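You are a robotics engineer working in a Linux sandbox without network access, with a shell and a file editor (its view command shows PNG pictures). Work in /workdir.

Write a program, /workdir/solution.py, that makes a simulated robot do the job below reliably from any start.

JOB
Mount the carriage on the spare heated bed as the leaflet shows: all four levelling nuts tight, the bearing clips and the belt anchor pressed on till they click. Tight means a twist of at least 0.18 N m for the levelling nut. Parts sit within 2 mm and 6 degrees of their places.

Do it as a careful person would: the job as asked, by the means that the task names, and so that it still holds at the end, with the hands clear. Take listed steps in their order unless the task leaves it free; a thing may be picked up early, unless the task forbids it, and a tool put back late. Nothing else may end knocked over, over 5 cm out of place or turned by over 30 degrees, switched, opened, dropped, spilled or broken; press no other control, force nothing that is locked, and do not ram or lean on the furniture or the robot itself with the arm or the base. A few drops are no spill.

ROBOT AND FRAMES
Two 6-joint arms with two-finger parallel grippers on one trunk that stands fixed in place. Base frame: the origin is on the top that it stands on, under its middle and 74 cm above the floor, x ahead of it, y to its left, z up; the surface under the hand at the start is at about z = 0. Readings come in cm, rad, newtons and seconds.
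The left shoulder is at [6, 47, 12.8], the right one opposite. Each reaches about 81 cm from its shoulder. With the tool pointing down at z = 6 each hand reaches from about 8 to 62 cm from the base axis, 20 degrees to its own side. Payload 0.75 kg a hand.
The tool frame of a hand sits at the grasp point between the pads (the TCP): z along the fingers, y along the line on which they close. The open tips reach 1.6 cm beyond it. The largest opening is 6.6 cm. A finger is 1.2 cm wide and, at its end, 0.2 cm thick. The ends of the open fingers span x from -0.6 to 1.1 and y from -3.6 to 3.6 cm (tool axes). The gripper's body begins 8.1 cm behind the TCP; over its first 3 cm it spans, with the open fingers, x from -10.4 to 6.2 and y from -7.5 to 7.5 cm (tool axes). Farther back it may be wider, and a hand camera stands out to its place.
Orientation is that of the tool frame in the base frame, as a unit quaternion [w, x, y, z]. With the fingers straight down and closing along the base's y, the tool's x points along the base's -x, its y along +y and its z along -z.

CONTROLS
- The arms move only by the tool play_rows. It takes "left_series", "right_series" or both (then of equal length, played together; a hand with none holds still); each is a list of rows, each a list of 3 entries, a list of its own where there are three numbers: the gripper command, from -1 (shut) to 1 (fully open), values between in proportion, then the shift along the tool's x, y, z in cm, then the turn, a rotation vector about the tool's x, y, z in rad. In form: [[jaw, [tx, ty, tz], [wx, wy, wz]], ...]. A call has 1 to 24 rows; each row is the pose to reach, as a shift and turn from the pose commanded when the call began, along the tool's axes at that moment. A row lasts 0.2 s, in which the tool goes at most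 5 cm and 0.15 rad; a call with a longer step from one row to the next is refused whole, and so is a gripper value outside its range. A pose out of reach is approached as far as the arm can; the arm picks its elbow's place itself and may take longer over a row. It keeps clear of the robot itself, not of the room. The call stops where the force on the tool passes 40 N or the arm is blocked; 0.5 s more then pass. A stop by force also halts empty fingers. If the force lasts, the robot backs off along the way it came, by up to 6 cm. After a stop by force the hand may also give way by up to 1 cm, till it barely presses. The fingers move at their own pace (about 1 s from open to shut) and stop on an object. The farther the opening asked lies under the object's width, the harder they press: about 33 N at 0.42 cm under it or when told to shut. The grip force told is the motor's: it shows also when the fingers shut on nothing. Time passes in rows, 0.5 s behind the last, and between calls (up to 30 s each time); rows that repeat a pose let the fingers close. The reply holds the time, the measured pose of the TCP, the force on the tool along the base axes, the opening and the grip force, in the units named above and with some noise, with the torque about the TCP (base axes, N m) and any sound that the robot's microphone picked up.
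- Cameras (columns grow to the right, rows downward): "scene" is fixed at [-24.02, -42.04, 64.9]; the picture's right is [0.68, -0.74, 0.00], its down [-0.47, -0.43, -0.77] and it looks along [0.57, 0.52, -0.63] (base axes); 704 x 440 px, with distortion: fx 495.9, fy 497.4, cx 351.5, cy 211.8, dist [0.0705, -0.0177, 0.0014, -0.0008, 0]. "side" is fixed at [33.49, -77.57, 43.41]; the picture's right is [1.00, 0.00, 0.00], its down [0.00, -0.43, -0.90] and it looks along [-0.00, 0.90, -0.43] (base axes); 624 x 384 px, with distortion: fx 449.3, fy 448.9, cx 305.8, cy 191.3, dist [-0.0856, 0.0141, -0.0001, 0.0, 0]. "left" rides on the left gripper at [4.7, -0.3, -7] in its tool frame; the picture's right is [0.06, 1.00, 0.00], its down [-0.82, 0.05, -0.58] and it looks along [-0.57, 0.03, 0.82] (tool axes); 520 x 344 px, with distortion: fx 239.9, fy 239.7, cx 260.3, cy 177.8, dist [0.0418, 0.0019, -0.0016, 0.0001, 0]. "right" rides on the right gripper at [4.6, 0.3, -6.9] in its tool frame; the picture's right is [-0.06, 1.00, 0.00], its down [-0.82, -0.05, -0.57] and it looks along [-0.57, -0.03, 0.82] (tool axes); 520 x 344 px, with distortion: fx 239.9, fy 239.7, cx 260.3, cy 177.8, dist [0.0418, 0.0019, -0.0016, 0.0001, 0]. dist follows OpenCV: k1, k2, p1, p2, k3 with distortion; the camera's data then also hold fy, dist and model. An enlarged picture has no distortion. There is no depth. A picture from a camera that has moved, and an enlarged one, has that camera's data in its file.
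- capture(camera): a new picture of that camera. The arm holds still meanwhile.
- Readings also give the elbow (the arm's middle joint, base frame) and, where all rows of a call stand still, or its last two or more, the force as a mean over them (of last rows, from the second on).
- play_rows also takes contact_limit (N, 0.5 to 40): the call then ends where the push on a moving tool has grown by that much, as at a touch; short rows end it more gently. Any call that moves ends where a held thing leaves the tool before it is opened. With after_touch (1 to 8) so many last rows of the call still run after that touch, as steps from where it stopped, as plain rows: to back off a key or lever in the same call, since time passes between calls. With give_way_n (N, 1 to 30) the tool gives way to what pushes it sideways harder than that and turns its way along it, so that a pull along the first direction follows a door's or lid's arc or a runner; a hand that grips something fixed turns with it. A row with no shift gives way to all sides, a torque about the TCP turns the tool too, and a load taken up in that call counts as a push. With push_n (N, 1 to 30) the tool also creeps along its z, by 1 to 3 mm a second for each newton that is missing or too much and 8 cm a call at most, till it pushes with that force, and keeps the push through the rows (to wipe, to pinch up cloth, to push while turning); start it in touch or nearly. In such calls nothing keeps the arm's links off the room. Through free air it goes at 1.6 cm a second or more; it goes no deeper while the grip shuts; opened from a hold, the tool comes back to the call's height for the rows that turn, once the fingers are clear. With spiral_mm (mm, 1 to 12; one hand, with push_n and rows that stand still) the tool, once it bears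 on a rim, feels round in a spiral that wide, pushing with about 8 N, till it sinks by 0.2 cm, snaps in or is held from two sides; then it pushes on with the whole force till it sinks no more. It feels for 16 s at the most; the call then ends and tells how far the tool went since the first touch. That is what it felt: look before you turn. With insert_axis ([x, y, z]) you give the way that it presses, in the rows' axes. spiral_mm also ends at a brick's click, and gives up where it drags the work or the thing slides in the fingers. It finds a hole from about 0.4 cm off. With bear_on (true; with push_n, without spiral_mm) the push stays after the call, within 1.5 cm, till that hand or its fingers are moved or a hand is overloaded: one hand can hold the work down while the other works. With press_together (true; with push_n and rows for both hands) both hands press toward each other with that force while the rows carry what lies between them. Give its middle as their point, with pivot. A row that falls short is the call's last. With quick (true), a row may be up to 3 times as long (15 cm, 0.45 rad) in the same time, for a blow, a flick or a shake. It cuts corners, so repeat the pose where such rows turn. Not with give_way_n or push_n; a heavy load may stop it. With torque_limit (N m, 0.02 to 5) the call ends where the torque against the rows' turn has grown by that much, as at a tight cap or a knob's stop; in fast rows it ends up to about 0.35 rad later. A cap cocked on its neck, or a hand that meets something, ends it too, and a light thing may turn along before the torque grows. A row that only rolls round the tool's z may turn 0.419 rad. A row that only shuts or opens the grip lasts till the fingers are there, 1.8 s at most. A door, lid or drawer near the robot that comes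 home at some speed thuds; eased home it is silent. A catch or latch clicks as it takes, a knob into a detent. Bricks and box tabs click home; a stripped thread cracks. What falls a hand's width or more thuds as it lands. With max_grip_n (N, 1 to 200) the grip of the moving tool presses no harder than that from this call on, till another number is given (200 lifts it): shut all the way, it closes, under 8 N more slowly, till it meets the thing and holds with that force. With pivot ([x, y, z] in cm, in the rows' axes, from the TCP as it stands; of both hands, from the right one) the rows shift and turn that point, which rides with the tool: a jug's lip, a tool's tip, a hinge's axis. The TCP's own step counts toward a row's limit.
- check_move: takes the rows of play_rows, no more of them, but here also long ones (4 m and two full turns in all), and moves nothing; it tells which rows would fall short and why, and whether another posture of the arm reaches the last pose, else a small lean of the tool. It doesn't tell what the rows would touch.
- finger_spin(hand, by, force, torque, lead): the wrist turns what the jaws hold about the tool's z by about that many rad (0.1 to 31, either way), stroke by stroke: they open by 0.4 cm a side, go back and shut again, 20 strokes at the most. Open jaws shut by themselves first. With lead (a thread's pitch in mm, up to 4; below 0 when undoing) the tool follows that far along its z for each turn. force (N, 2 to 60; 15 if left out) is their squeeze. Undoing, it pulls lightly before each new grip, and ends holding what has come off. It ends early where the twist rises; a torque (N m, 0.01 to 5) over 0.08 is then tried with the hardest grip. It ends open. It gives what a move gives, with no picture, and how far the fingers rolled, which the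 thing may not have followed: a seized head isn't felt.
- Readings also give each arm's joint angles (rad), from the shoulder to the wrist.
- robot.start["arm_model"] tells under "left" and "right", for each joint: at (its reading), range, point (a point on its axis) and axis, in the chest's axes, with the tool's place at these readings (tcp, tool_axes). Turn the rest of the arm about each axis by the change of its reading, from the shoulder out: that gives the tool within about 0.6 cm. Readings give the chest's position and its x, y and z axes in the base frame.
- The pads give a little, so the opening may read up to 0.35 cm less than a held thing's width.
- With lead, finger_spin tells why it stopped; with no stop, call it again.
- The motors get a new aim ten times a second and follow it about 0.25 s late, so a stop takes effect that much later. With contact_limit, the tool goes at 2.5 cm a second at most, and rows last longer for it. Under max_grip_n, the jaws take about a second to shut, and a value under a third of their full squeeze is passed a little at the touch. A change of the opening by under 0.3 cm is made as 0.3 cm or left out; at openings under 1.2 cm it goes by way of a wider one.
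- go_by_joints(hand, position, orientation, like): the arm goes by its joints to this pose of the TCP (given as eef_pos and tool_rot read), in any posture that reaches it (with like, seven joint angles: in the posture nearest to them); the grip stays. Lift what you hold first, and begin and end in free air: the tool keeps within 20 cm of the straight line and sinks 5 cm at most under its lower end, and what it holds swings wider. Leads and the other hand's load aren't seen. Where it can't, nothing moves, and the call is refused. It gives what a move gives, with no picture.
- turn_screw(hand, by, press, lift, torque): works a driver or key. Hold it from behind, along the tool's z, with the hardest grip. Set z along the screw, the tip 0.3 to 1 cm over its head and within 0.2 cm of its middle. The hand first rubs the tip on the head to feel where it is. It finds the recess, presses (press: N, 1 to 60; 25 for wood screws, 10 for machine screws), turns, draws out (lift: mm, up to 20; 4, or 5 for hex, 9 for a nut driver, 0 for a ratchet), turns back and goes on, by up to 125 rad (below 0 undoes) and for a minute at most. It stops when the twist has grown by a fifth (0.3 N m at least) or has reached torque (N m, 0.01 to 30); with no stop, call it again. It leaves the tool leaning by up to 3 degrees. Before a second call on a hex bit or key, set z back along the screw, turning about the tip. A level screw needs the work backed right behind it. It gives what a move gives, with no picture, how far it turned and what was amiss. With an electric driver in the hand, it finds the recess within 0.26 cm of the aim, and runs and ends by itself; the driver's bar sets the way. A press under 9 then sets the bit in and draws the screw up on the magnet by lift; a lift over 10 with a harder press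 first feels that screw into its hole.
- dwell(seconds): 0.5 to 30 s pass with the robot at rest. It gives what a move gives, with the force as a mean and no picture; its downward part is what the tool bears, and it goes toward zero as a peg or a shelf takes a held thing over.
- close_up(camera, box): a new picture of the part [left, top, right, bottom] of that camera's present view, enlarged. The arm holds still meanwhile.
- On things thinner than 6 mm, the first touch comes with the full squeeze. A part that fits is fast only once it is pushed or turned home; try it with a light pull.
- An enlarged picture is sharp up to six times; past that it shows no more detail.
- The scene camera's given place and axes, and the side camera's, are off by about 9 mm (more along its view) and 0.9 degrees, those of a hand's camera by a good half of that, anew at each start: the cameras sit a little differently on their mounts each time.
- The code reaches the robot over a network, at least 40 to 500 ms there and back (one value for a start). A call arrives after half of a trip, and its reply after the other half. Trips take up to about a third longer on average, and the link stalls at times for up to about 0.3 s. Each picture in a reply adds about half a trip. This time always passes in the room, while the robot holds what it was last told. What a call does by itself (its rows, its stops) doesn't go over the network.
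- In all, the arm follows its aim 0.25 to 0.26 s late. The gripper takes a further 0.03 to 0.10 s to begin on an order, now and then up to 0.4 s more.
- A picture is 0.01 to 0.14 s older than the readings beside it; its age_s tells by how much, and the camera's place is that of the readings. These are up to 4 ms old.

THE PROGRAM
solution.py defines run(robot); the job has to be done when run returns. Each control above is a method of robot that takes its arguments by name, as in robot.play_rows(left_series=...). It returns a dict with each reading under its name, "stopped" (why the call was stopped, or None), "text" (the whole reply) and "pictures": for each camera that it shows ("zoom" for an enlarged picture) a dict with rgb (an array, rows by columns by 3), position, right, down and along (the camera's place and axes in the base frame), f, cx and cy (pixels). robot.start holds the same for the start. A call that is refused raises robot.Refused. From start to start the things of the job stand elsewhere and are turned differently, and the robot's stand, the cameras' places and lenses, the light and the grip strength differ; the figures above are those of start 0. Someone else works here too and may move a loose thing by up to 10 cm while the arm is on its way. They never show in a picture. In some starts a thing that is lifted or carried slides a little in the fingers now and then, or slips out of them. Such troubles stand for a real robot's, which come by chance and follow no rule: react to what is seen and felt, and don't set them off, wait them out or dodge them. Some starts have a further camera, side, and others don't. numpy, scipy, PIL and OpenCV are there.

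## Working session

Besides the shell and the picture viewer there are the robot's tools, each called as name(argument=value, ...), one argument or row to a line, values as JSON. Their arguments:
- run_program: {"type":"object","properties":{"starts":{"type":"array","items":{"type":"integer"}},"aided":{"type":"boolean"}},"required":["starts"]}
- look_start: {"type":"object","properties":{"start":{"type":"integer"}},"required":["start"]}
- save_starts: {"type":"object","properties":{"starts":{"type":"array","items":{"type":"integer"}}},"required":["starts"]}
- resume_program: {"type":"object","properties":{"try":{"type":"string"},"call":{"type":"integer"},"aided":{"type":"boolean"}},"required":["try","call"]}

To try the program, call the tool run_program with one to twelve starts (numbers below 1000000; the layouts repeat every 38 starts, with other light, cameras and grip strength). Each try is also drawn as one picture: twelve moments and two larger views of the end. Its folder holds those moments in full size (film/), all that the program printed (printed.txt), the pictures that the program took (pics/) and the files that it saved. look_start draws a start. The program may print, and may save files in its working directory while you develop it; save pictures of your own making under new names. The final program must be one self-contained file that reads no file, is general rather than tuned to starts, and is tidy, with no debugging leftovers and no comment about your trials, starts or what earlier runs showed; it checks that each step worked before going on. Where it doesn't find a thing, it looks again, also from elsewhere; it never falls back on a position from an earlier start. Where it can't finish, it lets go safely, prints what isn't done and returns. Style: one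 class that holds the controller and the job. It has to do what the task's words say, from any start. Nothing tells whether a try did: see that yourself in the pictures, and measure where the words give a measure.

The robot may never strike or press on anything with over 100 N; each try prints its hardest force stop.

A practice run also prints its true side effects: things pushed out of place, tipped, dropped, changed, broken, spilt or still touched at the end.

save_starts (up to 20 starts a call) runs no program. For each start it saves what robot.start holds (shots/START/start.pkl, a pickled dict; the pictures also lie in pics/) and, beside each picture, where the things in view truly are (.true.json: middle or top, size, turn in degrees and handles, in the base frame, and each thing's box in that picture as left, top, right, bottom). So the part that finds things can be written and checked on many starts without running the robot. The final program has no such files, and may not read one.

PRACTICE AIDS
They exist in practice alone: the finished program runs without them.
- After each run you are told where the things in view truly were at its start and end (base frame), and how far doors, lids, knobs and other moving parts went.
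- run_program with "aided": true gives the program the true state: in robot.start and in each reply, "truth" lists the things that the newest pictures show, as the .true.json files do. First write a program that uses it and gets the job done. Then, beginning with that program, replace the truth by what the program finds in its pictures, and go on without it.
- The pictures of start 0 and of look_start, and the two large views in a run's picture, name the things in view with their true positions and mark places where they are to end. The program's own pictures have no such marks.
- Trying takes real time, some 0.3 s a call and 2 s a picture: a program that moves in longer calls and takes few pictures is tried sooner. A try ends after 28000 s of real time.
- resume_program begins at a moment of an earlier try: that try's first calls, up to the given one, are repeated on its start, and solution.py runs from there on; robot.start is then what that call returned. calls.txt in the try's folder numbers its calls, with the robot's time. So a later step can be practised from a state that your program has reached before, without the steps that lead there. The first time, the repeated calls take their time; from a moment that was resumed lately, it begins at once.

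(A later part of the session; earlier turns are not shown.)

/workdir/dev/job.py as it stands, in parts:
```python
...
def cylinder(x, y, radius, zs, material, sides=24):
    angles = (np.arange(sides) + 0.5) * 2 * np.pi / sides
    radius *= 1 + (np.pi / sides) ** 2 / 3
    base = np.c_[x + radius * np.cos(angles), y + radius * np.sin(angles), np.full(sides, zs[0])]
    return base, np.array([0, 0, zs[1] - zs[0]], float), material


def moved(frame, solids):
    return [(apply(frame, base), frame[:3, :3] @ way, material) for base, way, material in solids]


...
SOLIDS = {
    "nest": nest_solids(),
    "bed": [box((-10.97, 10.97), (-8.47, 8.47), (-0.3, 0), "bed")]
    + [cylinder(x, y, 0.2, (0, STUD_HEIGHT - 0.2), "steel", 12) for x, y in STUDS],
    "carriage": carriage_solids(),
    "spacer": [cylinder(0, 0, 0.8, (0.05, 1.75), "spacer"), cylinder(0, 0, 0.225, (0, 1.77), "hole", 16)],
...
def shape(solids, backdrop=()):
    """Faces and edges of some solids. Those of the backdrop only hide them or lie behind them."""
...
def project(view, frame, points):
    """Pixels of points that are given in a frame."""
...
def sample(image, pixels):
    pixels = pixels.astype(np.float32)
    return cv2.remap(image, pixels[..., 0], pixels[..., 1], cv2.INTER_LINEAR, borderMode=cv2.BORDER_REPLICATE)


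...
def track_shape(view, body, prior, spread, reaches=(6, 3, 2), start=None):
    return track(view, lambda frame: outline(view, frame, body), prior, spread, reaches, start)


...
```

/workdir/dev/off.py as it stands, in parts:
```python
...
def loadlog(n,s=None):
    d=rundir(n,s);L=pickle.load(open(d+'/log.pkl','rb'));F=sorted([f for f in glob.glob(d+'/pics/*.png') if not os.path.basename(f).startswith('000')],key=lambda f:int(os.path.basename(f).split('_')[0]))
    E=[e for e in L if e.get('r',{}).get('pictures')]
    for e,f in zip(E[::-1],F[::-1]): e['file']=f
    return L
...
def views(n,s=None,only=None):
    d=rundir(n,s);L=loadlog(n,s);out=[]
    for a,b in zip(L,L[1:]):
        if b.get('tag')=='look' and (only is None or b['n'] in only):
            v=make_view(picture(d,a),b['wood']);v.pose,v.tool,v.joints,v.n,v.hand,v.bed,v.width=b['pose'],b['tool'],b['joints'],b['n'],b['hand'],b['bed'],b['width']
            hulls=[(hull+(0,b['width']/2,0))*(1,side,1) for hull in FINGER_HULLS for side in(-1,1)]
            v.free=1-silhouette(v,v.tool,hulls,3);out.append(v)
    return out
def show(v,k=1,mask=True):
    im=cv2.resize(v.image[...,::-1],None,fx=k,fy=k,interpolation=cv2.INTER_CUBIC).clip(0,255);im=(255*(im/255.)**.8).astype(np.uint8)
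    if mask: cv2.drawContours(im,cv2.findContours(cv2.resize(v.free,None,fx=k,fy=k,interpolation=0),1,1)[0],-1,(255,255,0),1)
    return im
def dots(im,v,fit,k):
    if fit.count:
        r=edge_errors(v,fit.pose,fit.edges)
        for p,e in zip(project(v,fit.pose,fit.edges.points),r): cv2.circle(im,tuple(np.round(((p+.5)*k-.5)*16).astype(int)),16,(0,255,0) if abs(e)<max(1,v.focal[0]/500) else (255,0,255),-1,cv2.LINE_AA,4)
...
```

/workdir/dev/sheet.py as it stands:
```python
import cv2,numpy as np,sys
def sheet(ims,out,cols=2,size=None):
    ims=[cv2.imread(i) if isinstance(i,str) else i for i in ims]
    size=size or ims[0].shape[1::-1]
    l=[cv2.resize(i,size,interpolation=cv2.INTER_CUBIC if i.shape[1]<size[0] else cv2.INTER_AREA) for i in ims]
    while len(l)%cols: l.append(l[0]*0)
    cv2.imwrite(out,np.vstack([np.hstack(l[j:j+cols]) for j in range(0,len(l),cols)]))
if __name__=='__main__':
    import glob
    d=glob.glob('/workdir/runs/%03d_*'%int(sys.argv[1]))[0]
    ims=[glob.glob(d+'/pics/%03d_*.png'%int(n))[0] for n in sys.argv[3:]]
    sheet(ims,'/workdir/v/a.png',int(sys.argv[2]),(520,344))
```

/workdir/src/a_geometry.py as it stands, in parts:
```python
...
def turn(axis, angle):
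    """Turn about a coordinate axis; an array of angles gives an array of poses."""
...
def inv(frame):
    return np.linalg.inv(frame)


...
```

View /workdir/v/a.png

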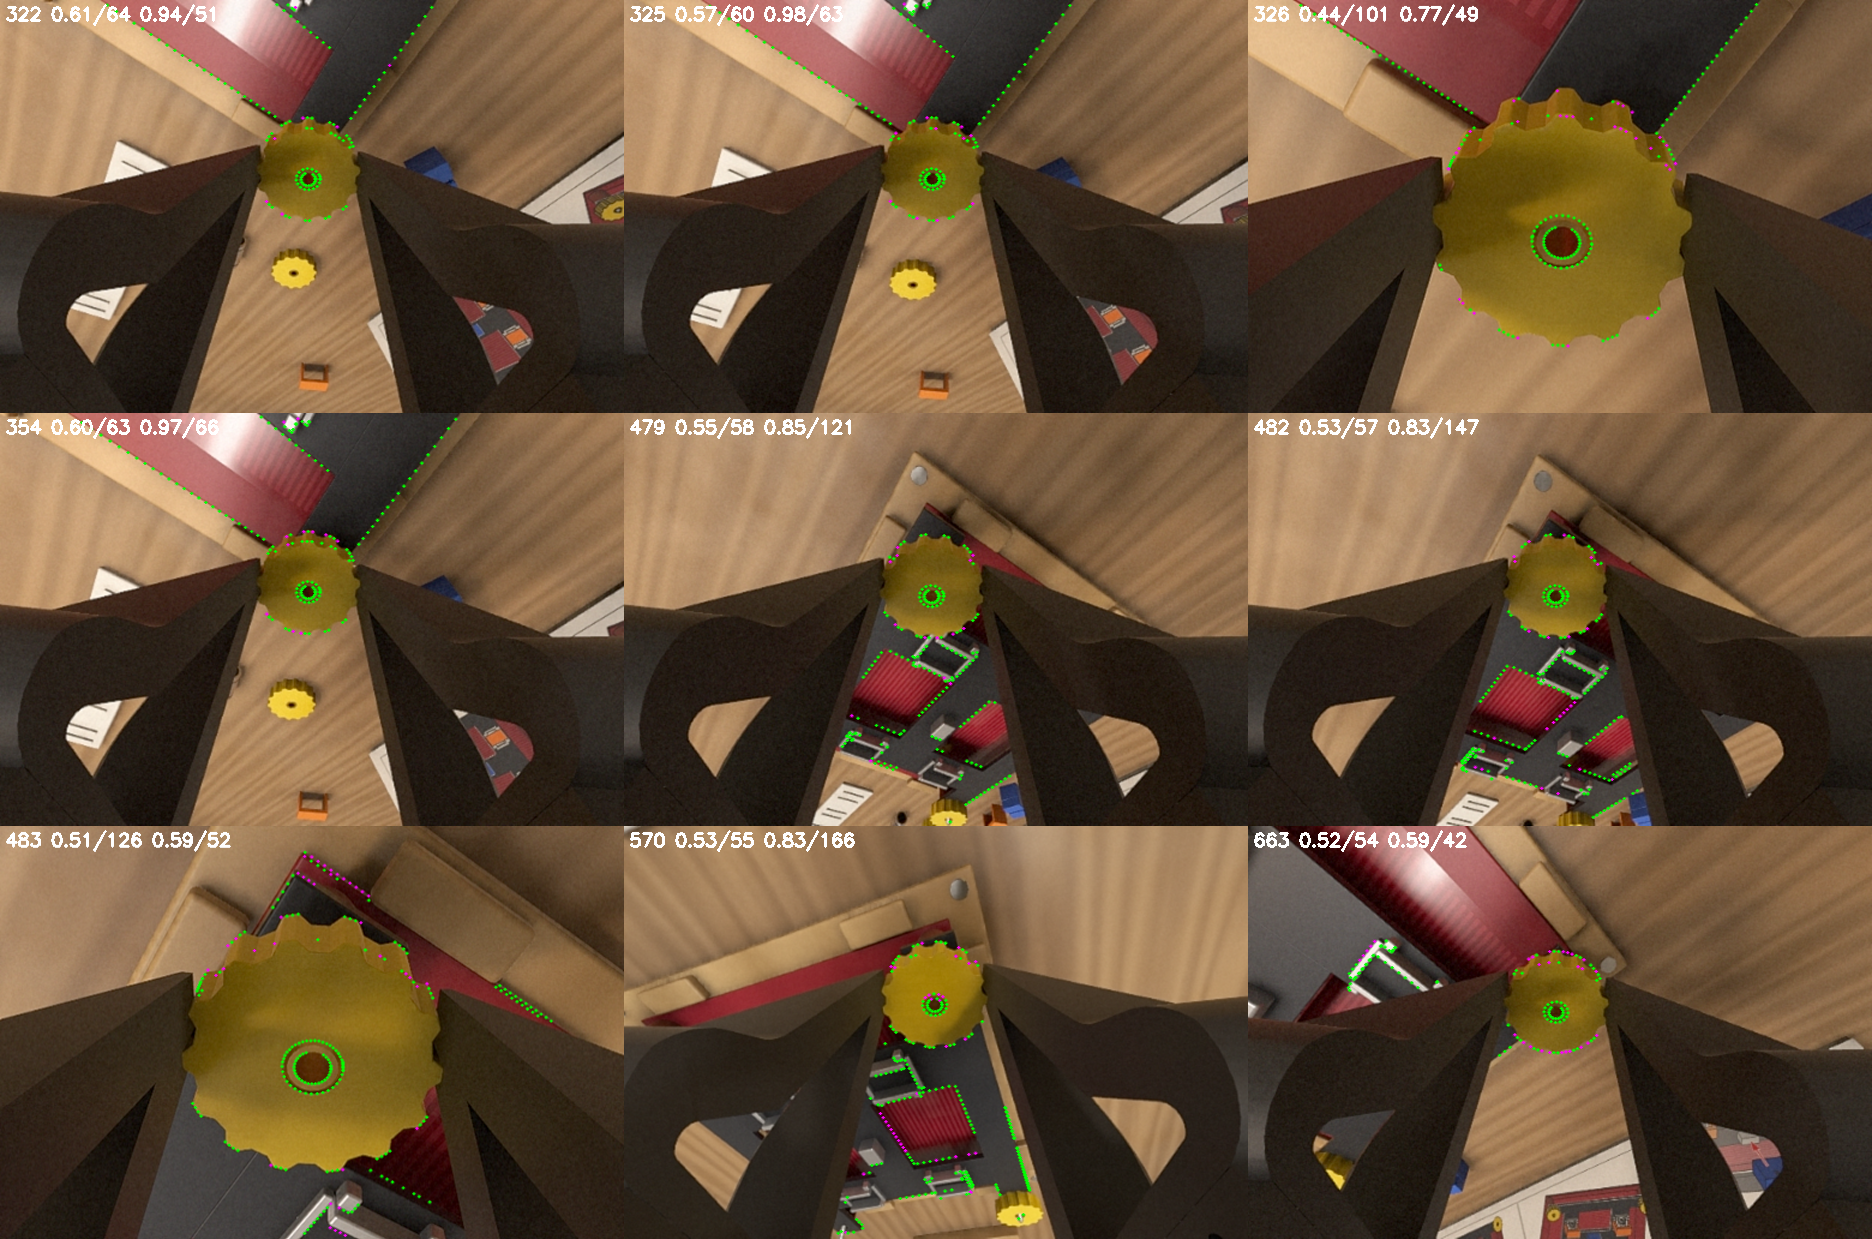

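```bash
cd /workdir/dev; cat > nutp.py <<'E'
from off import *
L=loadlog(33,1);ims=[]
for v in views(33,1,[326,483,571,458]):
    f=[e for e in L if e.get('tag')=='fit' and e['view']==v.n][0]
    g=np.arange(-2.2,2.2,0.007)
    P=np.stack(np.broadcast_arrays(-g[:,None],g,1.0),-1)
    im=sample(v.image,project(v,f['pose'],P))[...,::-1]
    im=(255*(im.clip(0,255)/255.)**.6).astype(np.uint8).copy()
    for r in (1.7,1.55): cv2.circle(im,(314,314),int(r/0.007),(255,0,0),1)
    ims.append(im)
sheet(ims,'/workdir/v/a.png',2)
E
python nutp.py
```

```text
(no output)
```

View /workdir/v/a.png

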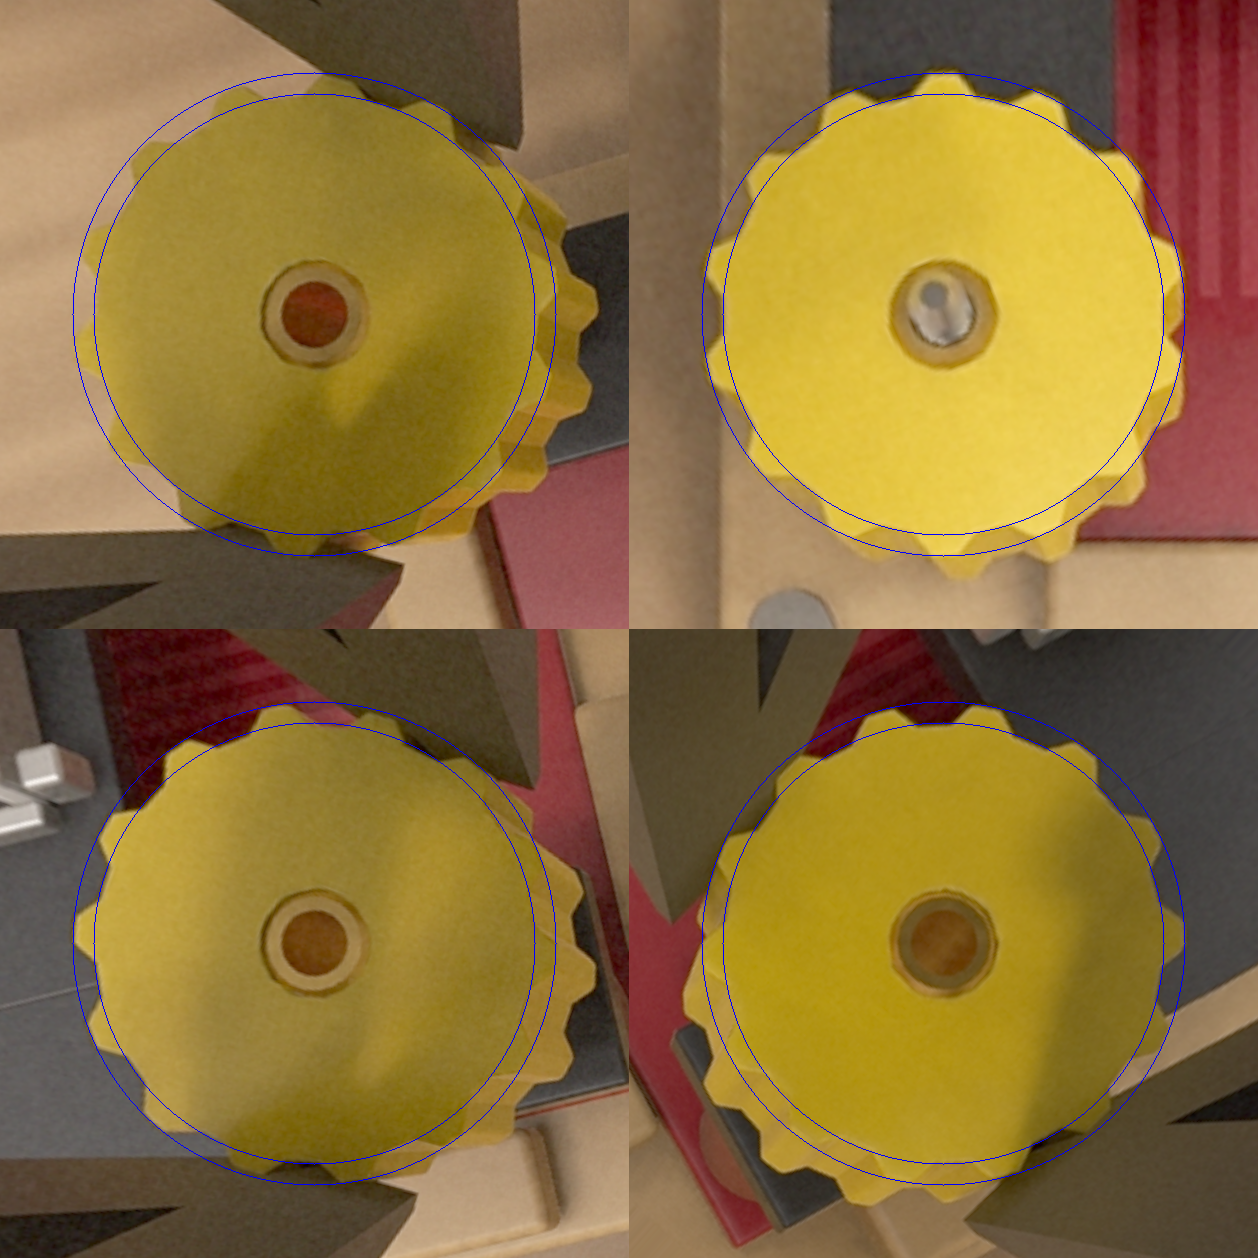

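```bash
cd /workdir/dev; cat > nutp.py <<'E'
from off import *
import time
def toothed(core=1.53,tip=1.7,wt=0.085,wb=0.22):
    tooth=np.array([(core-0.04,-wb,0.01),(tip,-wt,0.01),(tip,wt,0.01),(core-0.04,wb,0.01)]),np.array([0,0,0.98]),'nut'
    return shape([cylinder(0,0,core,(0.011,0.989),'nut',28)]+SOLIDS['nut'][1:]+[moved(turn(Z,k*np.pi/7),[tooth])[0] for k in range(14)])
T=toothed()
def fitn(v,prior,T=T):
    sp=(0.15,0.15,0.1,0.03,0.03,0.2)
    fits=[track_shape(v,T,prior@turn(Z,a),sp,(5,3,2)) for a in np.arange(4)*np.pi/28]
    return max(fits,key=lambda f:f.count),[round(f.score,2) for f in fits]
if __name__=='__main__':
  L=loadlog(33,1);ims=[]
  for v in views(33,1,[322,325,326,336,337,479,482,483,570,571,663,664,458,545]):
    f=[e for e in L if e.get('tag')=='fit' and e['view']==v.n][0]
    t=time.time();g,sc=fitn(v,f['pose'])
    print(v.n,(inv(v.tool)@f['pose'])[:3,3],(inv(v.tool)@g.pose)[:3,3],(inv(v.tool)@g.pose)[2,:2]*57,sc,g.count,'%.2fs'%(time.time()-t))
    if v.n in(326,483,571,458):
        im=show(v,2,False);dots(im,v,g,2);ims.append(im[100:620,200:860])
  sheet(ims,'/workdir/v/a.png',2)
E
python nutp.py
```

```text
322 [0.04 0.01 2.  ] [0.06 0.01 1.96] [-0.01 -0.1 ] [np.float64(0.89), np.float64(0.89), np.float64(0.65), np.float64(0.5)] 125 0.12s
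325 [0.05 0.02 2.  ] [0.08 0.01 1.94] [-0.1  -0.33] [np.float64(0.91), np.float64(0.9), np.float64(0.61), np.float64(0.48)] 126 0.13s
326 [-0.03  0.04  2.07] [0.02 0.02 1.99] [-0.42  0.5 ] [np.float64(0.44), np.float64(0.84), np.float64(0.36), np.float64(0.3)] 253 0.27s
336 [0.02 0.03 2.04] [0.07 0.01 1.96] [-0.47 -0.33] [np.float64(0.89), np.float64(0.89), np.float64(0.48), np.float64(0.46)] 126 0.11s
337 [-0.05  0.04  2.11] [0.02 0.02 1.99] [-0.38  0.46] [np.float64(0.49), np.float64(0.87), np.float64(0.33), np.float64(0.31)] 258 0.22s
458 [ 0.16 -0.04  5.92] [ 0.16 -0.04  5.9 ] [-0.88  0.35] [np.float64(0.95), np.float64(0.7), np.float64(0.31), np.float64(0.73)] 227 0.17s
479 [-0.02 -0.    1.82] [-0.01 -0.    1.79] [-0.22  0.58] [np.float64(0.41), np.float64(0.71), np.float64(0.75), np.float64(0.75)] 98 0.11s
482 [-0.03  0.    1.83] [-0.02  0.    1.8 ] [-0.39  0.8 ] [np.float64(0.46), np.float64(0.52), np.float64(0.79), np.float64(0.79)] 104 0.11s
483 [-0.03  0.02  1.81] [-0.06  0.02  1.86] [-0.76  0.58] [np.float64(0.32), np.float64(0.32), np.float64(0.75), np.float64(0.74)] 221 0.23s
545 [ 0.01 -0.18  6.19] [ 0.   -0.18  6.18] [1.05 1.48] [np.float64(0.32), np.float64(0.57), np.float64(0.97), np.float64(0.81)] 236 0.16s
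570 [-0.14  0.02  1.9 ] [-0.13  0.01  1.85] [-0.25 -0.45] [np.float64(0.49), np.float64(0.85), np.float64(0.85), np.float64(0.66)] 116 0.11s
571 [-0.13  0.01  1.85] [-0.16  0.02  1.88] [-0.6  -0.22] [np.float64(0.26), np.float64(0.81), np.float64(0.83), np.float64(0.3)] 273 0.22s
663 [-0.18  0.01  1.92] [-0.11  0.01  1.8 ] [0.44 0.12] [np.float64(0.49), np.float64(0.38), np.float64(0.87), np.float64(0.87)] 120 0.11s
664 [-0.24  0.03  1.95] [-0.14  0.03  1.81] [0.23 0.8 ] [np.float64(0.29), np.float64(0.32), np.float64(0.82), np.float64(0.7)] 253 0.21s
```

View /workdir/v/a.png

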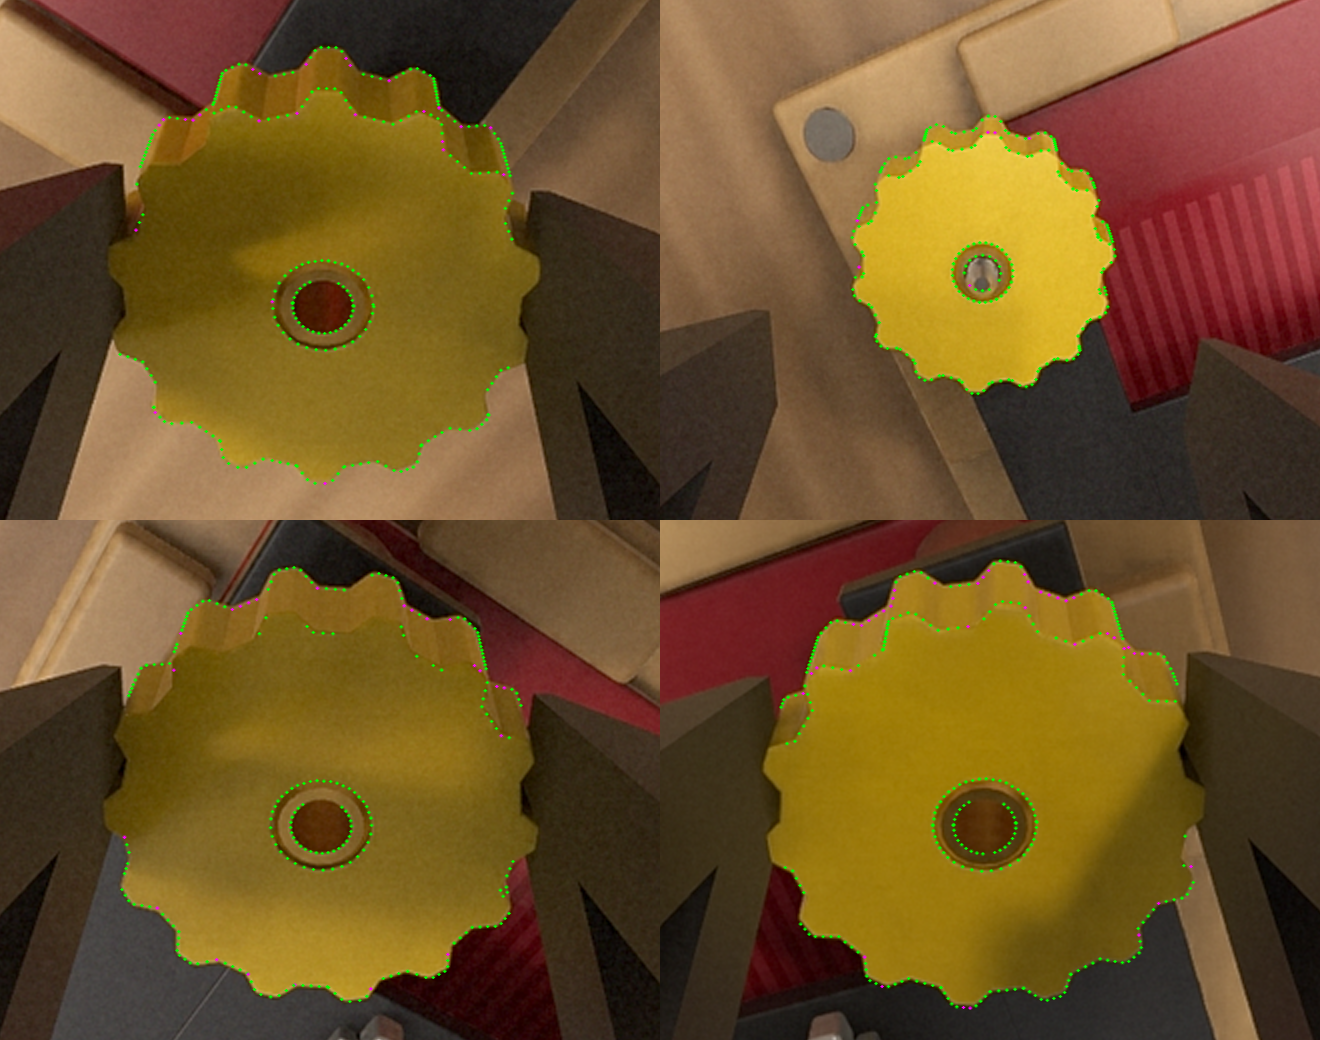

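```bash
cd /workdir/dev; python - <<'E'
from off import *
def dump(n,s,a,b):
    for e in loadlog(n,s):
        if 'r' in e and a<=e['n']<=b and 'left_eef_pos' in e['r']:
            h='left' if 'left_series' in e['kw'] or e['kw'].get('hand')=='left' else 'right'
            r=e['r'];print(e['n'],e['name'][:4],h[0],len(e['kw'].get(h+'_series',[])),np.array(r[h+'_eef_pos']),r[h+'_gripper_width'],r[h+'_gripper_force'],r[h+'_wrist_force'],r[h+'_wrist_torque'],r[h+'_joint angles'][-1],(r['stopped'] or '')[:70])
dump(33,5,374,389);print();dump(33,5,566,580);print();dump(33,2,657,695)
E
grep -h 'stop \|== fitted' ../runs/033_start{1,2,5,13}/dev.txt | awk '/stop/{n++; s=s" "$4} /fitted/{print $5, n, s; n=0; s=""}' | grep -v nut
```

```text
374 play l 2 [37.56  8.31  5.75] 4.42 0.1 [0.9, -2.3, 0.7] [0.05, 0.03, -0.01] -2.702 
375 play l 15 [37.47  8.31  5.8 ] 4.42 0.2 [-2.3, 1.6, -1.9] [-0.13, -0.08, -0.04] 2.693 
376 play l 2 [37.49  8.33  5.8 ] 3.17 32.7 [0.4, -0.1, -0.3] [0.03, -0.04, 0.02] 2.697 
377 play l 15 [37.46  8.34  5.78] 3.17 33.2 [-3.9, 5.5, -0.1] [-0.19, -0.1, 0.06] -2.698 
378 play l 2 [37.43  8.33  5.77] 4.38 0.0 [1.5, -1.3, 1.0] [0.11, 0.09, 0.01] -2.7 
379 play l 4 [37.49  8.38  5.68] 4.38 0.1 [-0.6, 2.4, 0.4] [0.06, 0.01, 0.0] -2.7 
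380 play l 2 [37.49  8.38  5.66] 4.38 0.1 [0.2, 1.2, 1.3] [0.13, 0.08, 0.0] -2.7 
381 play l 3 [37.45  8.38  5.66] 4.38 0.0 [-2.8, 2.6, -1.4] [-0.09, -0.12, 0.02] -2.702 
382 play l 15 [37.51  8.36  5.68] 4.38 0.0 [0.4, 0.0, -0.5] [0.05, 0.03, -0.03] 2.688 
383 play l 2 [37.48  8.34  5.7 ] 3.25 33.3 [-3.4, 3.7, -0.9] [-0.02, -0.21, -0.04] 2.69 
384 play l 15 [37.57  8.34  5.71] 3.17 33.2 [1.2, -0.9, 0.1] [0.03, -0.03, 0.11] -2.691 
385 play l 2 [37.56  8.32  5.71] 4.38 0.1 [0.4, 1.1, -1.1] [-0.02, -0.07, 0.01] -2.7 
386 play l 15 [37.52  8.38  5.76] 4.38 0.0 [0.0, 1.1, 0.0] [0.02, -0.01, -0.04] 2.691 
387 play l 2 [37.56  8.32  5.87] 0.3 32.9 [0.3, 0.3, -1.2] [0.01, 0.0, 0.0] 2.7 
388 play l 2 [37.53  8.3   5.87] 1.3 0.1 [-0.1, 0.0, -1.3] [0.01, -0.07, 0.0] 2.7 
389 play l 6 [37.55  8.29  9.65] 1.3 0.0 [0.0, -0.3, -3.1] [-0.08, -0.08, 0.01] 2.698 

566 play r 15 [22.43  8.17  6.02] 3.17 32.8 [0.5, 0.9, 1.0] [0.03, -0.16, 0.05] 2.697 
567 play r 2 [22.48  8.14  5.9 ] 4.38 0.0 [0.6, 3.2, 0.5] [-0.03, 0.05, -0.01] 2.698 
568 play r 4 [22.44  7.99  5.21] 4.38 0.1 [-4.3, -13.3, -2.2] [0.17, -0.01, 0.0] 2.702 
569 play r 3 [22.55  8.13  5.77] 4.38 0.1 [-4.1, -12.2, -1.6] [0.13, -0.07, 0.01] 2.7 
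570 play r 15 [22.58  8.08  5.58] 4.38 0.2 [-0.6, -0.9, 0.5] [0.01, -0.06, -0.01] -2.697 
571 play r 2 [22.6   8.05  5.56] 3.23 32.8 [-3.9, -11.6, 0.1] [0.19, -0.06, -0.01] -2.697 
572 play r 15 [22.13  7.94  5.3 ] 3.2 32.9 [0.7, 1.7, 2.2] [-0.09, -0.13, -0.04] 1.08 stopped in row 12 (right hand): the torque grew by the amount asked; t
573 go_b r 0 [22.14  7.93  5.3 ] 3.2 33.0 [3.6, 10.1, 6.3] [-0.27, 0.04, 0.1] 1.075 
574 play r 2 [22.16  7.89  5.36] 4.4 0.0 [-0.2, 1.0, 0.0] [-0.06, 0.08, 0.03] 1.077 
575 play r 4 [22.17  8.01  6.13] 4.4 0.1 [2.1, 7.8, -0.7] [-0.09, -0.04, 0.03] 1.077 
576 play r 3 [22.14  7.94  5.68] 4.4 0.2 [-0.5, -3.6, -1.9] [0.15, -0.07, -0.04] 1.077 
577 play r 11 [22.17  8.06  6.27] 4.4 0.1 [2.5, 7.2, 1.3] [-0.03, 0.08, -0.01] -2.698 
578 play r 2 [22.4   7.99  6.39] 0.3 32.8 [4.0, 6.9, 3.9] [-0.16, 0.07, 0.01] -2.698 
579 play r 2 [22.17  8.15  6.36] 1.3 0.0 [5.2, 14.5, 6.9] [-0.13, -0.1, 0.01] -2.705 
580 play r 4 [22.19  8.13  9.  ] 1.3 0.2 [-3.3, -10.1, -1.7] [0.13, -0.08, 0.0] -2.697 

657 play r 15 [22.45  3.02  5.05] 3.2 29.0 [-0.4, -1.1, 0.5] [-0.19, 0.22, 0.13] 2.684 
658 play r 2 [22.5   3.01  5.08] 4.42 0.1 [0.9, 2.0, 0.3] [-0.12, 0.04, -0.01] 2.7 
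659 play r 4 [22.46  2.99  5.22] 4.42 0.0 [-1.3, -1.3, -2.7] [0.11, -0.08, 0.03] 2.7 
660 play r 3 [22.53  3.13  5.26] 4.42 0.1 [1.1, 0.6, -0.4] [0.04, -0.02, 0.0] 2.7 
661 play r 15 [22.5   3.    5.26] 4.42 0.1 [-1.5, -1.9, -1.0] [0.06, 0.02, -0.02] -2.693 
662 play r 2 [22.54  3.    5.26] 3.3 29.0 [1.5, 3.7, 5.3] [-0.31, -0.02, -0.02] -2.695 
663 play r 15 [22.59  2.99  5.26] 3.2 28.8 [0.1, -1.9, -0.5] [0.07, -0.02, -0.09] -2.604 stopped in row 2 (right hand): the torque grew by the amount asked; th
664 go_b r 0 [22.59  2.99  5.26] 3.2 29.2 [1.7, 1.4, -0.6] [-0.17, -0.02, 0.08] -2.616 
665 play r 2 [22.59  2.99  5.26] 4.42 0.0 [1.1, 1.2, -1.2] [-0.07, 0.03, 0.02] -2.611 
666 play r 2 [22.6   3.03  5.26] 4.42 0.0 [1.6, 4.3, 1.0] [-0.15, 0.06, -0.02] -2.695 
667 play r 2 [22.59  3.03  5.26] 3.26 29.2 [1.0, 1.9, 0.6] [-0.1, 0.05, 0.02] -2.702 
668 play r 3 [22.6   3.02  5.26] 3.23 29.4 [1.9, 5.2, -0.6] [-0.04, 0.12, 0.18] -2.595 
669 play r 4 [22.61  3.02  5.26] 3.23 28.8 [0.6, 4.5, 0.0] [-0.07, 0.06, 0.1] -2.592 
670 play r 3 [22.63  3.02  5.26] 3.23 28.8 [0.6, 1.3, 0.0] [0.01, 0.1, 0.24] -2.48 
671 play r 4 [22.63  3.02  5.26] 3.23 28.8 [1.1, 1.6, 0.2] [-0.08, 0.03, 0.1] -2.475 
672 play r 3 [22.65  3.01  5.26] 3.2 28.5 [1.6, 2.2, -0.2] [0.05, 0.16, 0.24] -2.356 
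673 play r 4 [22.66  3.01  5.26] 3.2 28.9 [2.2, 3.3, -0.2] [-0.04, 0.02, 0.13] -2.349 
674 play r 3 [22.73  2.99  5.26] 3.17 29.1 [2.1, 0.7, 0.1] [0.31, 0.11, 0.3] -2.241 
675 play r 4 [22.73  2.99  5.26] 3.2 29.1 [2.3, 3.4, -0.7] [-0.2, 0.0, 0.16] -2.234 
676 play r 3 [22.68  2.96  5.27] 3.2 28.8 [0.9, 1.5, 0.8] [0.07, 0.1, 0.32] -2.126 
677 play r 4 [22.68  2.96  5.27] 3.2 29.2 [1.1, 1.7, 0.3] [0.15, 0.08, 0.22] -2.117 
678 play r 3 [22.66  2.95  5.28] 3.2 28.7 [1.1, 2.3, -0.5] [-0.11, 0.05, 0.36] -2.005 
679 play r 4 [22.66  2.95  5.28] 3.2 29.1 [1.3, 1.5, 0.1] [0.01, 0.04, 0.29] -1.998 
680 play r 3 [22.65  2.97  5.28] 3.2 28.8 [-0.1, -2.5, -0.1] [0.29, 0.0, 0.44] -1.89 
681 play r 4 [22.65  2.97  5.28] 3.2 29.6 [0.1, -1.7, 0.3] [0.34, -0.04, 0.34] -1.881 
682 play r 3 [22.7   2.94  5.29] 3.2 28.9 [0.4, -0.6, 0.4] [0.03, 0.01, 0.46] -1.773 
683 play r 4 [22.7   2.94  5.3 ] 3.2 29.6 [-0.2, -4.4, -1.0] [0.11, -0.11, 0.36] -1.766 
684 play r 3 [22.89  2.86  5.29] 3.14 29.5 [1.4, -1.2, 0.0] [0.14, -0.05, 0.1] -1.63 
685 play r 4 [22.89  2.86  5.28] 3.1 29.1 [0.6, -1.7, 0.1] [0.26, -0.06, 0.08] -1.627 
686 play r 3 [23.05  2.74  5.28] 3.04 29.1 [2.4, -1.6, 2.0] [0.01, 0.04, 0.29] -1.522 
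687 play r 4 [23.05  2.73  5.28] 3.04 29.3 [2.8, -0.9, 1.4] [0.06, -0.04, 0.21] -1.517 
688 play r 3 [23.58  2.3   5.31] 2.34 28.9 [2.9, -10.5, 0.0] [-0.03, -0.03, -0.01] -1.386 
689 play r 4 [23.62  2.29  5.32] 2.3 29.0 [2.3, -10.7, -1.0] [0.09, -0.1, 0.03] -1.386 
690 play r 3 [23.64  2.05  5.28] 1.95 28.3 [3.5, -9.3, 8.1] [-0.16, 0.06, 0.11] -1.272 
691 play r 4 [23.65  2.03  5.28] 1.95 29.1 [3.1, -8.2, 7.7] [-0.33, 0.11, 0.04] -1.269 
692 play r 3 [23.64  1.84  5.3 ] 1.63 29.0 [-1.0, -21.6, 7.2] [-0.04, -0.07, 0.03] -1.147 
693 play r 4 [23.65  1.83  5.3 ] 1.6 28.7 [0.4, -20.3, 4.7] [-0.17, -0.06, 0.03] -1.145 
694 play r 11 [23.83  1.56  5.32] 0.0 20.9 [2.4, 2.8, 4.9] [-0.14, 0.07, -0.01] -1.03 stopped in row 2 (right hand): the force on the tool passed its limit 
695 go_b r 0 [23.84  1.55  5.32] 0.0 20.9 [1.1, 1.7, 1.1] [-0.1, 0.0, 0.02] -1.033 
spacer 1  2.97
spacer 1  3.19
spacer 1  3.05
spacer 2  3.48 3.05
carriage 1  1.24
bearing 1  0.11
bearing 2  0.26 0.00
bearing 1  0.08
bearing 1  0.03
clip 1  0.14
clip 1  0.22
clip 7  0.52 0.49 0.56 0.53 0.59 0.57 0.16
clip 1  0.14
anchor 1  0.15
spacer 2  3.57 3.18
spacer 1  3.02
spacer 1  3.12
spacer 1  2.97
carriage 1  1.26
spacer 2  3.39 3.07
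spacer 1  3.17
spacer 1  2.95
spacer 2  3.52 3.07
carriage 1  1.32
spacer 1  2.90
spacer 1  3.00
spacer 1  3.05
spacer 2  3.60 3.18
carriage 1  1.33
```

```bash
cd /workdir/dev; python - <<'E'
from off import *
np.set_printoptions(precision=3)
def dump(n,s,a,b):
    for e in loadlog(n,s):
        if 'r' in e and a<=e['n']<=b and 'left_eef_pos' in e['r']:
            h='left' if 'left_series' in e['kw'] or e['kw'].get('hand')=='left' else 'right'
            r=e['r'];rows=e['kw'].get(h+'_series',[[0,[0,0,0],[0,0,0]]]);print(e['n'],e['name'][:4],h[0],len(rows),np.array(r[h+'_eef_pos']),np.array(r[h+'_joint angles'])[[0,1,3,4,5,6]],np.array(rows[-1][1]),np.array(rows[-1][2]),r['clock'],{k:v for k,v in r.items() if 'allow' in k})
dump(33,5,535,580)
E
```

```text
535 play r 4 [22.23  7.79  6.3 ] [ 1.272  0.922  0.648  0.031  1.59  -0.042] [ 0.239 -0.043  2.006] [-0.001  0.035  0.001] 838.1 {"right joints allow a turn about the tool's z of": [2.967, -2.967]}
536 play r 4 [22.29  7.78  6.06] [ 1.272  0.927  0.646  0.03   1.59  -0.042] [ 0.15  -0.029  1.324] [-0.001  0.023  0.001] 839.5 {"right joints allow a turn about the tool's z of": [2.967, -2.967]}
537 play r 2 [22.29  7.79  6.05] [ 1.271  0.925  0.648  0.031  1.588 -0.042] [ 0.026 -0.006  0.25 ] [-0.     0.004  0.   ] 840.5 {"right joints allow a turn about the tool's z of": [2.967, -2.967]}
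538 play r 2 [22.29  7.79  6.06] [ 1.271  0.927  0.646  0.031  1.59  -0.04 ] [ 0.026 -0.006  0.25 ] [-0.     0.004  0.   ] 841.4 {"right joints allow a turn about the tool's z of": [2.967, -2.967]}
539 play r 2 [22.29  7.8   6.05] [ 1.271  0.925  0.649  0.031  1.587 -0.04 ] [ 0.026 -0.006  0.25 ] [-0.     0.004  0.   ] 842.4 {"right joints allow a turn about the tool's z of": [2.967, -2.967]}
540 play r 3 [22.34  7.83  6.21] [ 1.267  0.93   0.635  0.038  1.597 -0.042] [-0.36  -0.05  -2.833] [-0.003 -0.051  0.001] 843.6 {"right joints allow a turn about the tool's z of": [2.967, -2.967]}
541 play r 2 [22.33  7.78  6.31] [ 1.267  0.93   0.632  0.038  1.604 -0.042] [ 0.  0. -0.] [-0.  0. -0.] 845.6 {"right joints allow a turn about the tool's z of": [2.967, -2.967]}
542 play r 4 [22.32  7.83  5.52] [ 1.267  0.941  0.635  0.038  1.593 -0.042] [ 0.218 -0.049  1.83 ] [-0.001  0.032  0.001] 847.0 {"right joints allow a turn about the tool's z of": [2.967, -2.967]}
543 play r 3 [22.39  7.92  5.87] [ 1.267  0.944  0.618  0.038  1.604 -0.042] [-0.22   0.013 -1.313] [-0.006 -0.023 -0.   ] 848.2 {"right joints allow a turn about the tool's z of": [2.967, -2.967]}
544 play r 4 [22.35  7.84  4.95] [ 1.265  0.96   0.618  0.047  1.602 -0.044] [ 0.167 -0.049  1.442] [-0.001  0.025  0.001] 849.6 {"right joints allow a turn about the tool's z of": [2.967, -2.967]}
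545 play r 3 [22.41  8.    5.73] [ 1.264  0.96   0.59   0.051  1.621 -0.044] [-0.175  0.002 -0.883] [-0.008 -0.015  0.   ] 850.8 {"right joints allow a turn about the tool's z of": [2.967, -2.967]}
546 play r 8 [22.55  7.96  5.3 ] [ 1.26   0.962  0.606  0.052  1.606 -2.698] [0. 0. 0.] [ 0.     0.    -2.656] 853.0 {"right joints allow a turn about the tool's z of": [5.76, -0.349]}
547 play r 2 [22.51  7.95  5.3 ] [ 1.26   0.962  0.606  0.054  1.607 -2.698] [ 0. -0.  0.] [ 0. -0. -0.] 854.2 {"right joints allow a turn about the tool's z of": [5.76, -0.349]}
548 play r 15 [22.43  8.02  5.31] [1.262 0.96  0.607 0.054 1.604 2.697] [0. 0. 0.] [0.  0.  5.4] 858.6 {"right joints allow a turn about the tool's z of": [0.349, -5.76]}
549 play r 2 [22.4   7.94  5.35] [1.262 0.96  0.606 0.054 1.609 2.697] [-0.  0.  0.] [ 0. -0.  0.] 860.2 {"right joints allow a turn about the tool's z of": [0.349, -5.76]}
550 play r 4 [22.44  7.99  5.63] [1.262 0.96  0.597 0.054 1.614 2.702] [ 0.163 -0.01  -1.668] [-0.012  0.026 -0.001] 861.5 {"right joints allow a turn about the tool's z of": [0.349, -5.76]}
551 play r 3 [22.47  8.03  5.77] [1.258 0.96  0.592 0.059 1.616 2.704] [-0.062  0.066  0.979] [ 0.015 -0.015  0.005] 862.7 {"right joints allow a turn about the tool's z of": [0.349, -5.76]}
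552 play r 15 [22.59  8.21  6.35] [ 1.258  0.963  0.565  0.059  1.632 -2.695] [0. 0. 0.] [ 0.     0.    -5.402] 866.3 {"right joints allow a turn about the tool's z of": [5.76, -0.349]}
553 play r 2 [22.61  8.07  5.95] [ 1.258  0.963  0.578  0.058  1.625 -2.697] [0. 0. 0.] [0. 0. 0.] 867.5 {"right joints allow a turn about the tool's z of": [5.76, -0.349]}
554 play r 15 [22.44  8.22  5.74] [1.26  0.963 0.585 0.061 1.614 2.697] [0. 0. 0.] [0.  0.  5.4] 871.9 {"right joints allow a turn about the tool's z of": [0.349, -5.76]}
555 play r 2 [22.48  8.2   5.73] [1.258 0.963 0.585 0.061 1.614 2.698] [ 0. -0.  0.] [-0. -0.  0.] 873.0 {"right joints allow a turn about the tool's z of": [0.349, -5.76]}
556 play r 15 [22.51  8.07  5.59] [ 1.258  0.965  0.59   0.061  1.614 -2.697] [0. 0. 0.] [ 0.   0.  -5.4] 876.6 {"right joints allow a turn about the tool's z of": [5.76, -0.349]}
557 play r 2 [22.56  8.05  5.59] [ 1.258  0.963  0.59   0.058  1.614 -2.697] [0. 0. 0.] [0. 0. 0.] 877.8 {"right joints allow a turn about the tool's z of": [5.76, -0.349]}
558 play r 15 [22.45  8.24  5.81] [1.26  0.965 0.579 0.061 1.616 2.697] [0. 0. 0.] [0.  0.  5.4] 882.1 {"right joints allow a turn about the tool's z of": [0.349, -5.76]}
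559 play r 2 [22.49  8.21  5.79] [1.26  0.965 0.581 0.061 1.618 2.702] [ 0. -0.  0.] [-0. -0.  0.] 883.3 {"right joints allow a turn about the tool's z of": [0.349, -5.76]}
560 play r 15 [22.5   8.14  5.77] [ 1.258  0.965  0.581  0.061  1.62  -2.693] [0. 0. 0.] [ 0.   0.  -5.4] 886.9 {"right joints allow a turn about the tool's z of": [5.76, -0.349]}
561 play r 2 [22.52  8.07  5.96] [ 1.258  0.965  0.574  0.059  1.63  -2.697] [0. 0. 0.] [0. 0. 0.] 888.1 {"right joints allow a turn about the tool's z of": [5.76, -0.349]}
562 play r 15 [22.43  8.12  5.95] [1.26  0.965 0.578 0.063 1.627 2.693] [0. 0. 0.] [0.  0.  5.4] 891.6 {"right joints allow a turn about the tool's z of": [0.349, -5.76]}
563 play r 2 [22.48  8.09  5.79] [1.26  0.965 0.581 0.059 1.623 2.693] [ 0. -0.  0.] [-0. -0.  0.] 893.2 {"right joints allow a turn about the tool's z of": [0.349, -5.76]}
564 play r 15 [22.53  8.15  6.25] [ 1.258  0.965  0.567  0.059  1.634 -2.695] [0. 0. 0.] [ 0.   0.  -5.4] 896.8 {"right joints allow a turn about the tool's z of": [5.76, -0.349]}
565 play r 2 [22.58  8.14  6.24] [ 1.258  0.965  0.567  0.059  1.632 -2.695] [0. 0. 0.] [0. 0. 0.] 898.0 {"right joints allow a turn about the tool's z of": [5.76, -0.349]}
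566 play r 15 [22.43  8.17  6.02] [1.26  0.96  0.583 0.061 1.62  2.697] [0. 0. 0.] [0.  0.  5.4] 902.8 {"right joints allow a turn about the tool's z of": [0.349, -5.76]}
567 play r 2 [22.48  8.14  5.9 ] [1.26  0.96  0.586 0.058 1.618 2.698] [ 0. -0.  0.] [-0. -0.  0.] 904.4 {"right joints allow a turn about the tool's z of": [0.349, -5.76]}
568 play r 4 [22.44  7.99  5.21] [1.258 0.976 0.581 0.061 1.625 2.702] [-0.165  0.003  1.354] [ 0.01  -0.021  0.001] 905.8 {"right joints allow a turn about the tool's z of": [0.349, -5.76]}
569 play r 3 [22.55  8.13  5.77] [1.257 0.981 0.553 0.066 1.642 2.7  ] [ 0.146  0.011 -0.942] [0.001 0.016 0.003] 907.0 {"right joints allow a turn about the tool's z of": [0.349, -5.76]}
570 play r 15 [22.58  8.08  5.58] [ 1.255  0.981  0.56   0.068  1.637 -2.697] [0. 0. 0.] [ 0.     0.    -5.402] 910.5 {"right joints allow a turn about the tool's z of": [5.76, -0.349]}
571 play r 2 [22.6   8.05  5.56] [ 1.255  0.981  0.56   0.066  1.637 -2.697] [0. 0. 0.] [ 0. -0. -0.] 911.7 {"right joints allow a turn about the tool's z of": [5.76, -0.349]}
572 play r 15 [22.13  7.94  5.3 ] [1.26  0.984 0.56  0.075 1.648 1.08 ] [0. 0. 0.] [0.  0.  5.4] 915.8 {"right joints allow a turn about the tool's z of": [1.92, -4.014]}
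573 go_b r 1 [22.14  7.93  5.3 ] [1.26  0.981 0.567 0.075 1.642 1.075] [0 0 0] [0 0 0] 916.6 {}
574 play r 2 [22.16  7.89  5.36] [1.26  0.976 0.576 0.073 1.641 1.077] [0. 0. 0.] [ 0. -0.  0.] 918.2 {"right joints allow a turn about the tool's z of": [1.92, -4.014]}
575 play r 4 [22.17  8.01  6.13] [1.258 0.976 0.552 0.075 1.656 1.077] [ 0.076  0.191 -2.097] [-0.032 -0.017 -0.003] 919.5 {"right joints allow a turn about the tool's z of": [1.92, -4.014]}
576 play r 3 [22.14  7.94  5.68] [1.26  0.972 0.572 0.075 1.642 1.077] [-0.031 -0.177  1.263] [ 0.022  0.013 -0.001] 920.8 {"right joints allow a turn about the tool's z of": [1.92, -4.014]}
577 play r 11 [22.17  8.06  6.27] [ 1.258  0.972  0.553  0.075  1.653 -2.698] [0. 0. 0.] [ 0.     0.    -3.777] 923.6 {"right joints allow a turn about the tool's z of": [5.76, -0.349]}
578 play r 2 [22.4   7.99  6.39] [ 1.257  0.972  0.548  0.068  1.656 -2.698] [-0.  0.  0.] [ 0.  0. -0.] 925.2 {"right joints allow a turn about the tool's z of": [5.76, -0.349]}
579 play r 2 [22.17  8.15  6.36] [ 1.26   0.969  0.555  0.075  1.648 -2.705] [-0.  0.  0.] [ 0.  0. -0.] 926.4 {"right joints allow a turn about the tool's z of": [5.76, -0.349]}
580 play r 4 [22.19  8.13  9.  ] [ 1.26   1.012  0.382  0.075  1.782 -2.697] [-0.075 -0.156 -1.951] [-0.001 -0.006 -0.003] 927.7 {"right joints allow a turn about the tool's z of": [5.76, -0.349]}
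```

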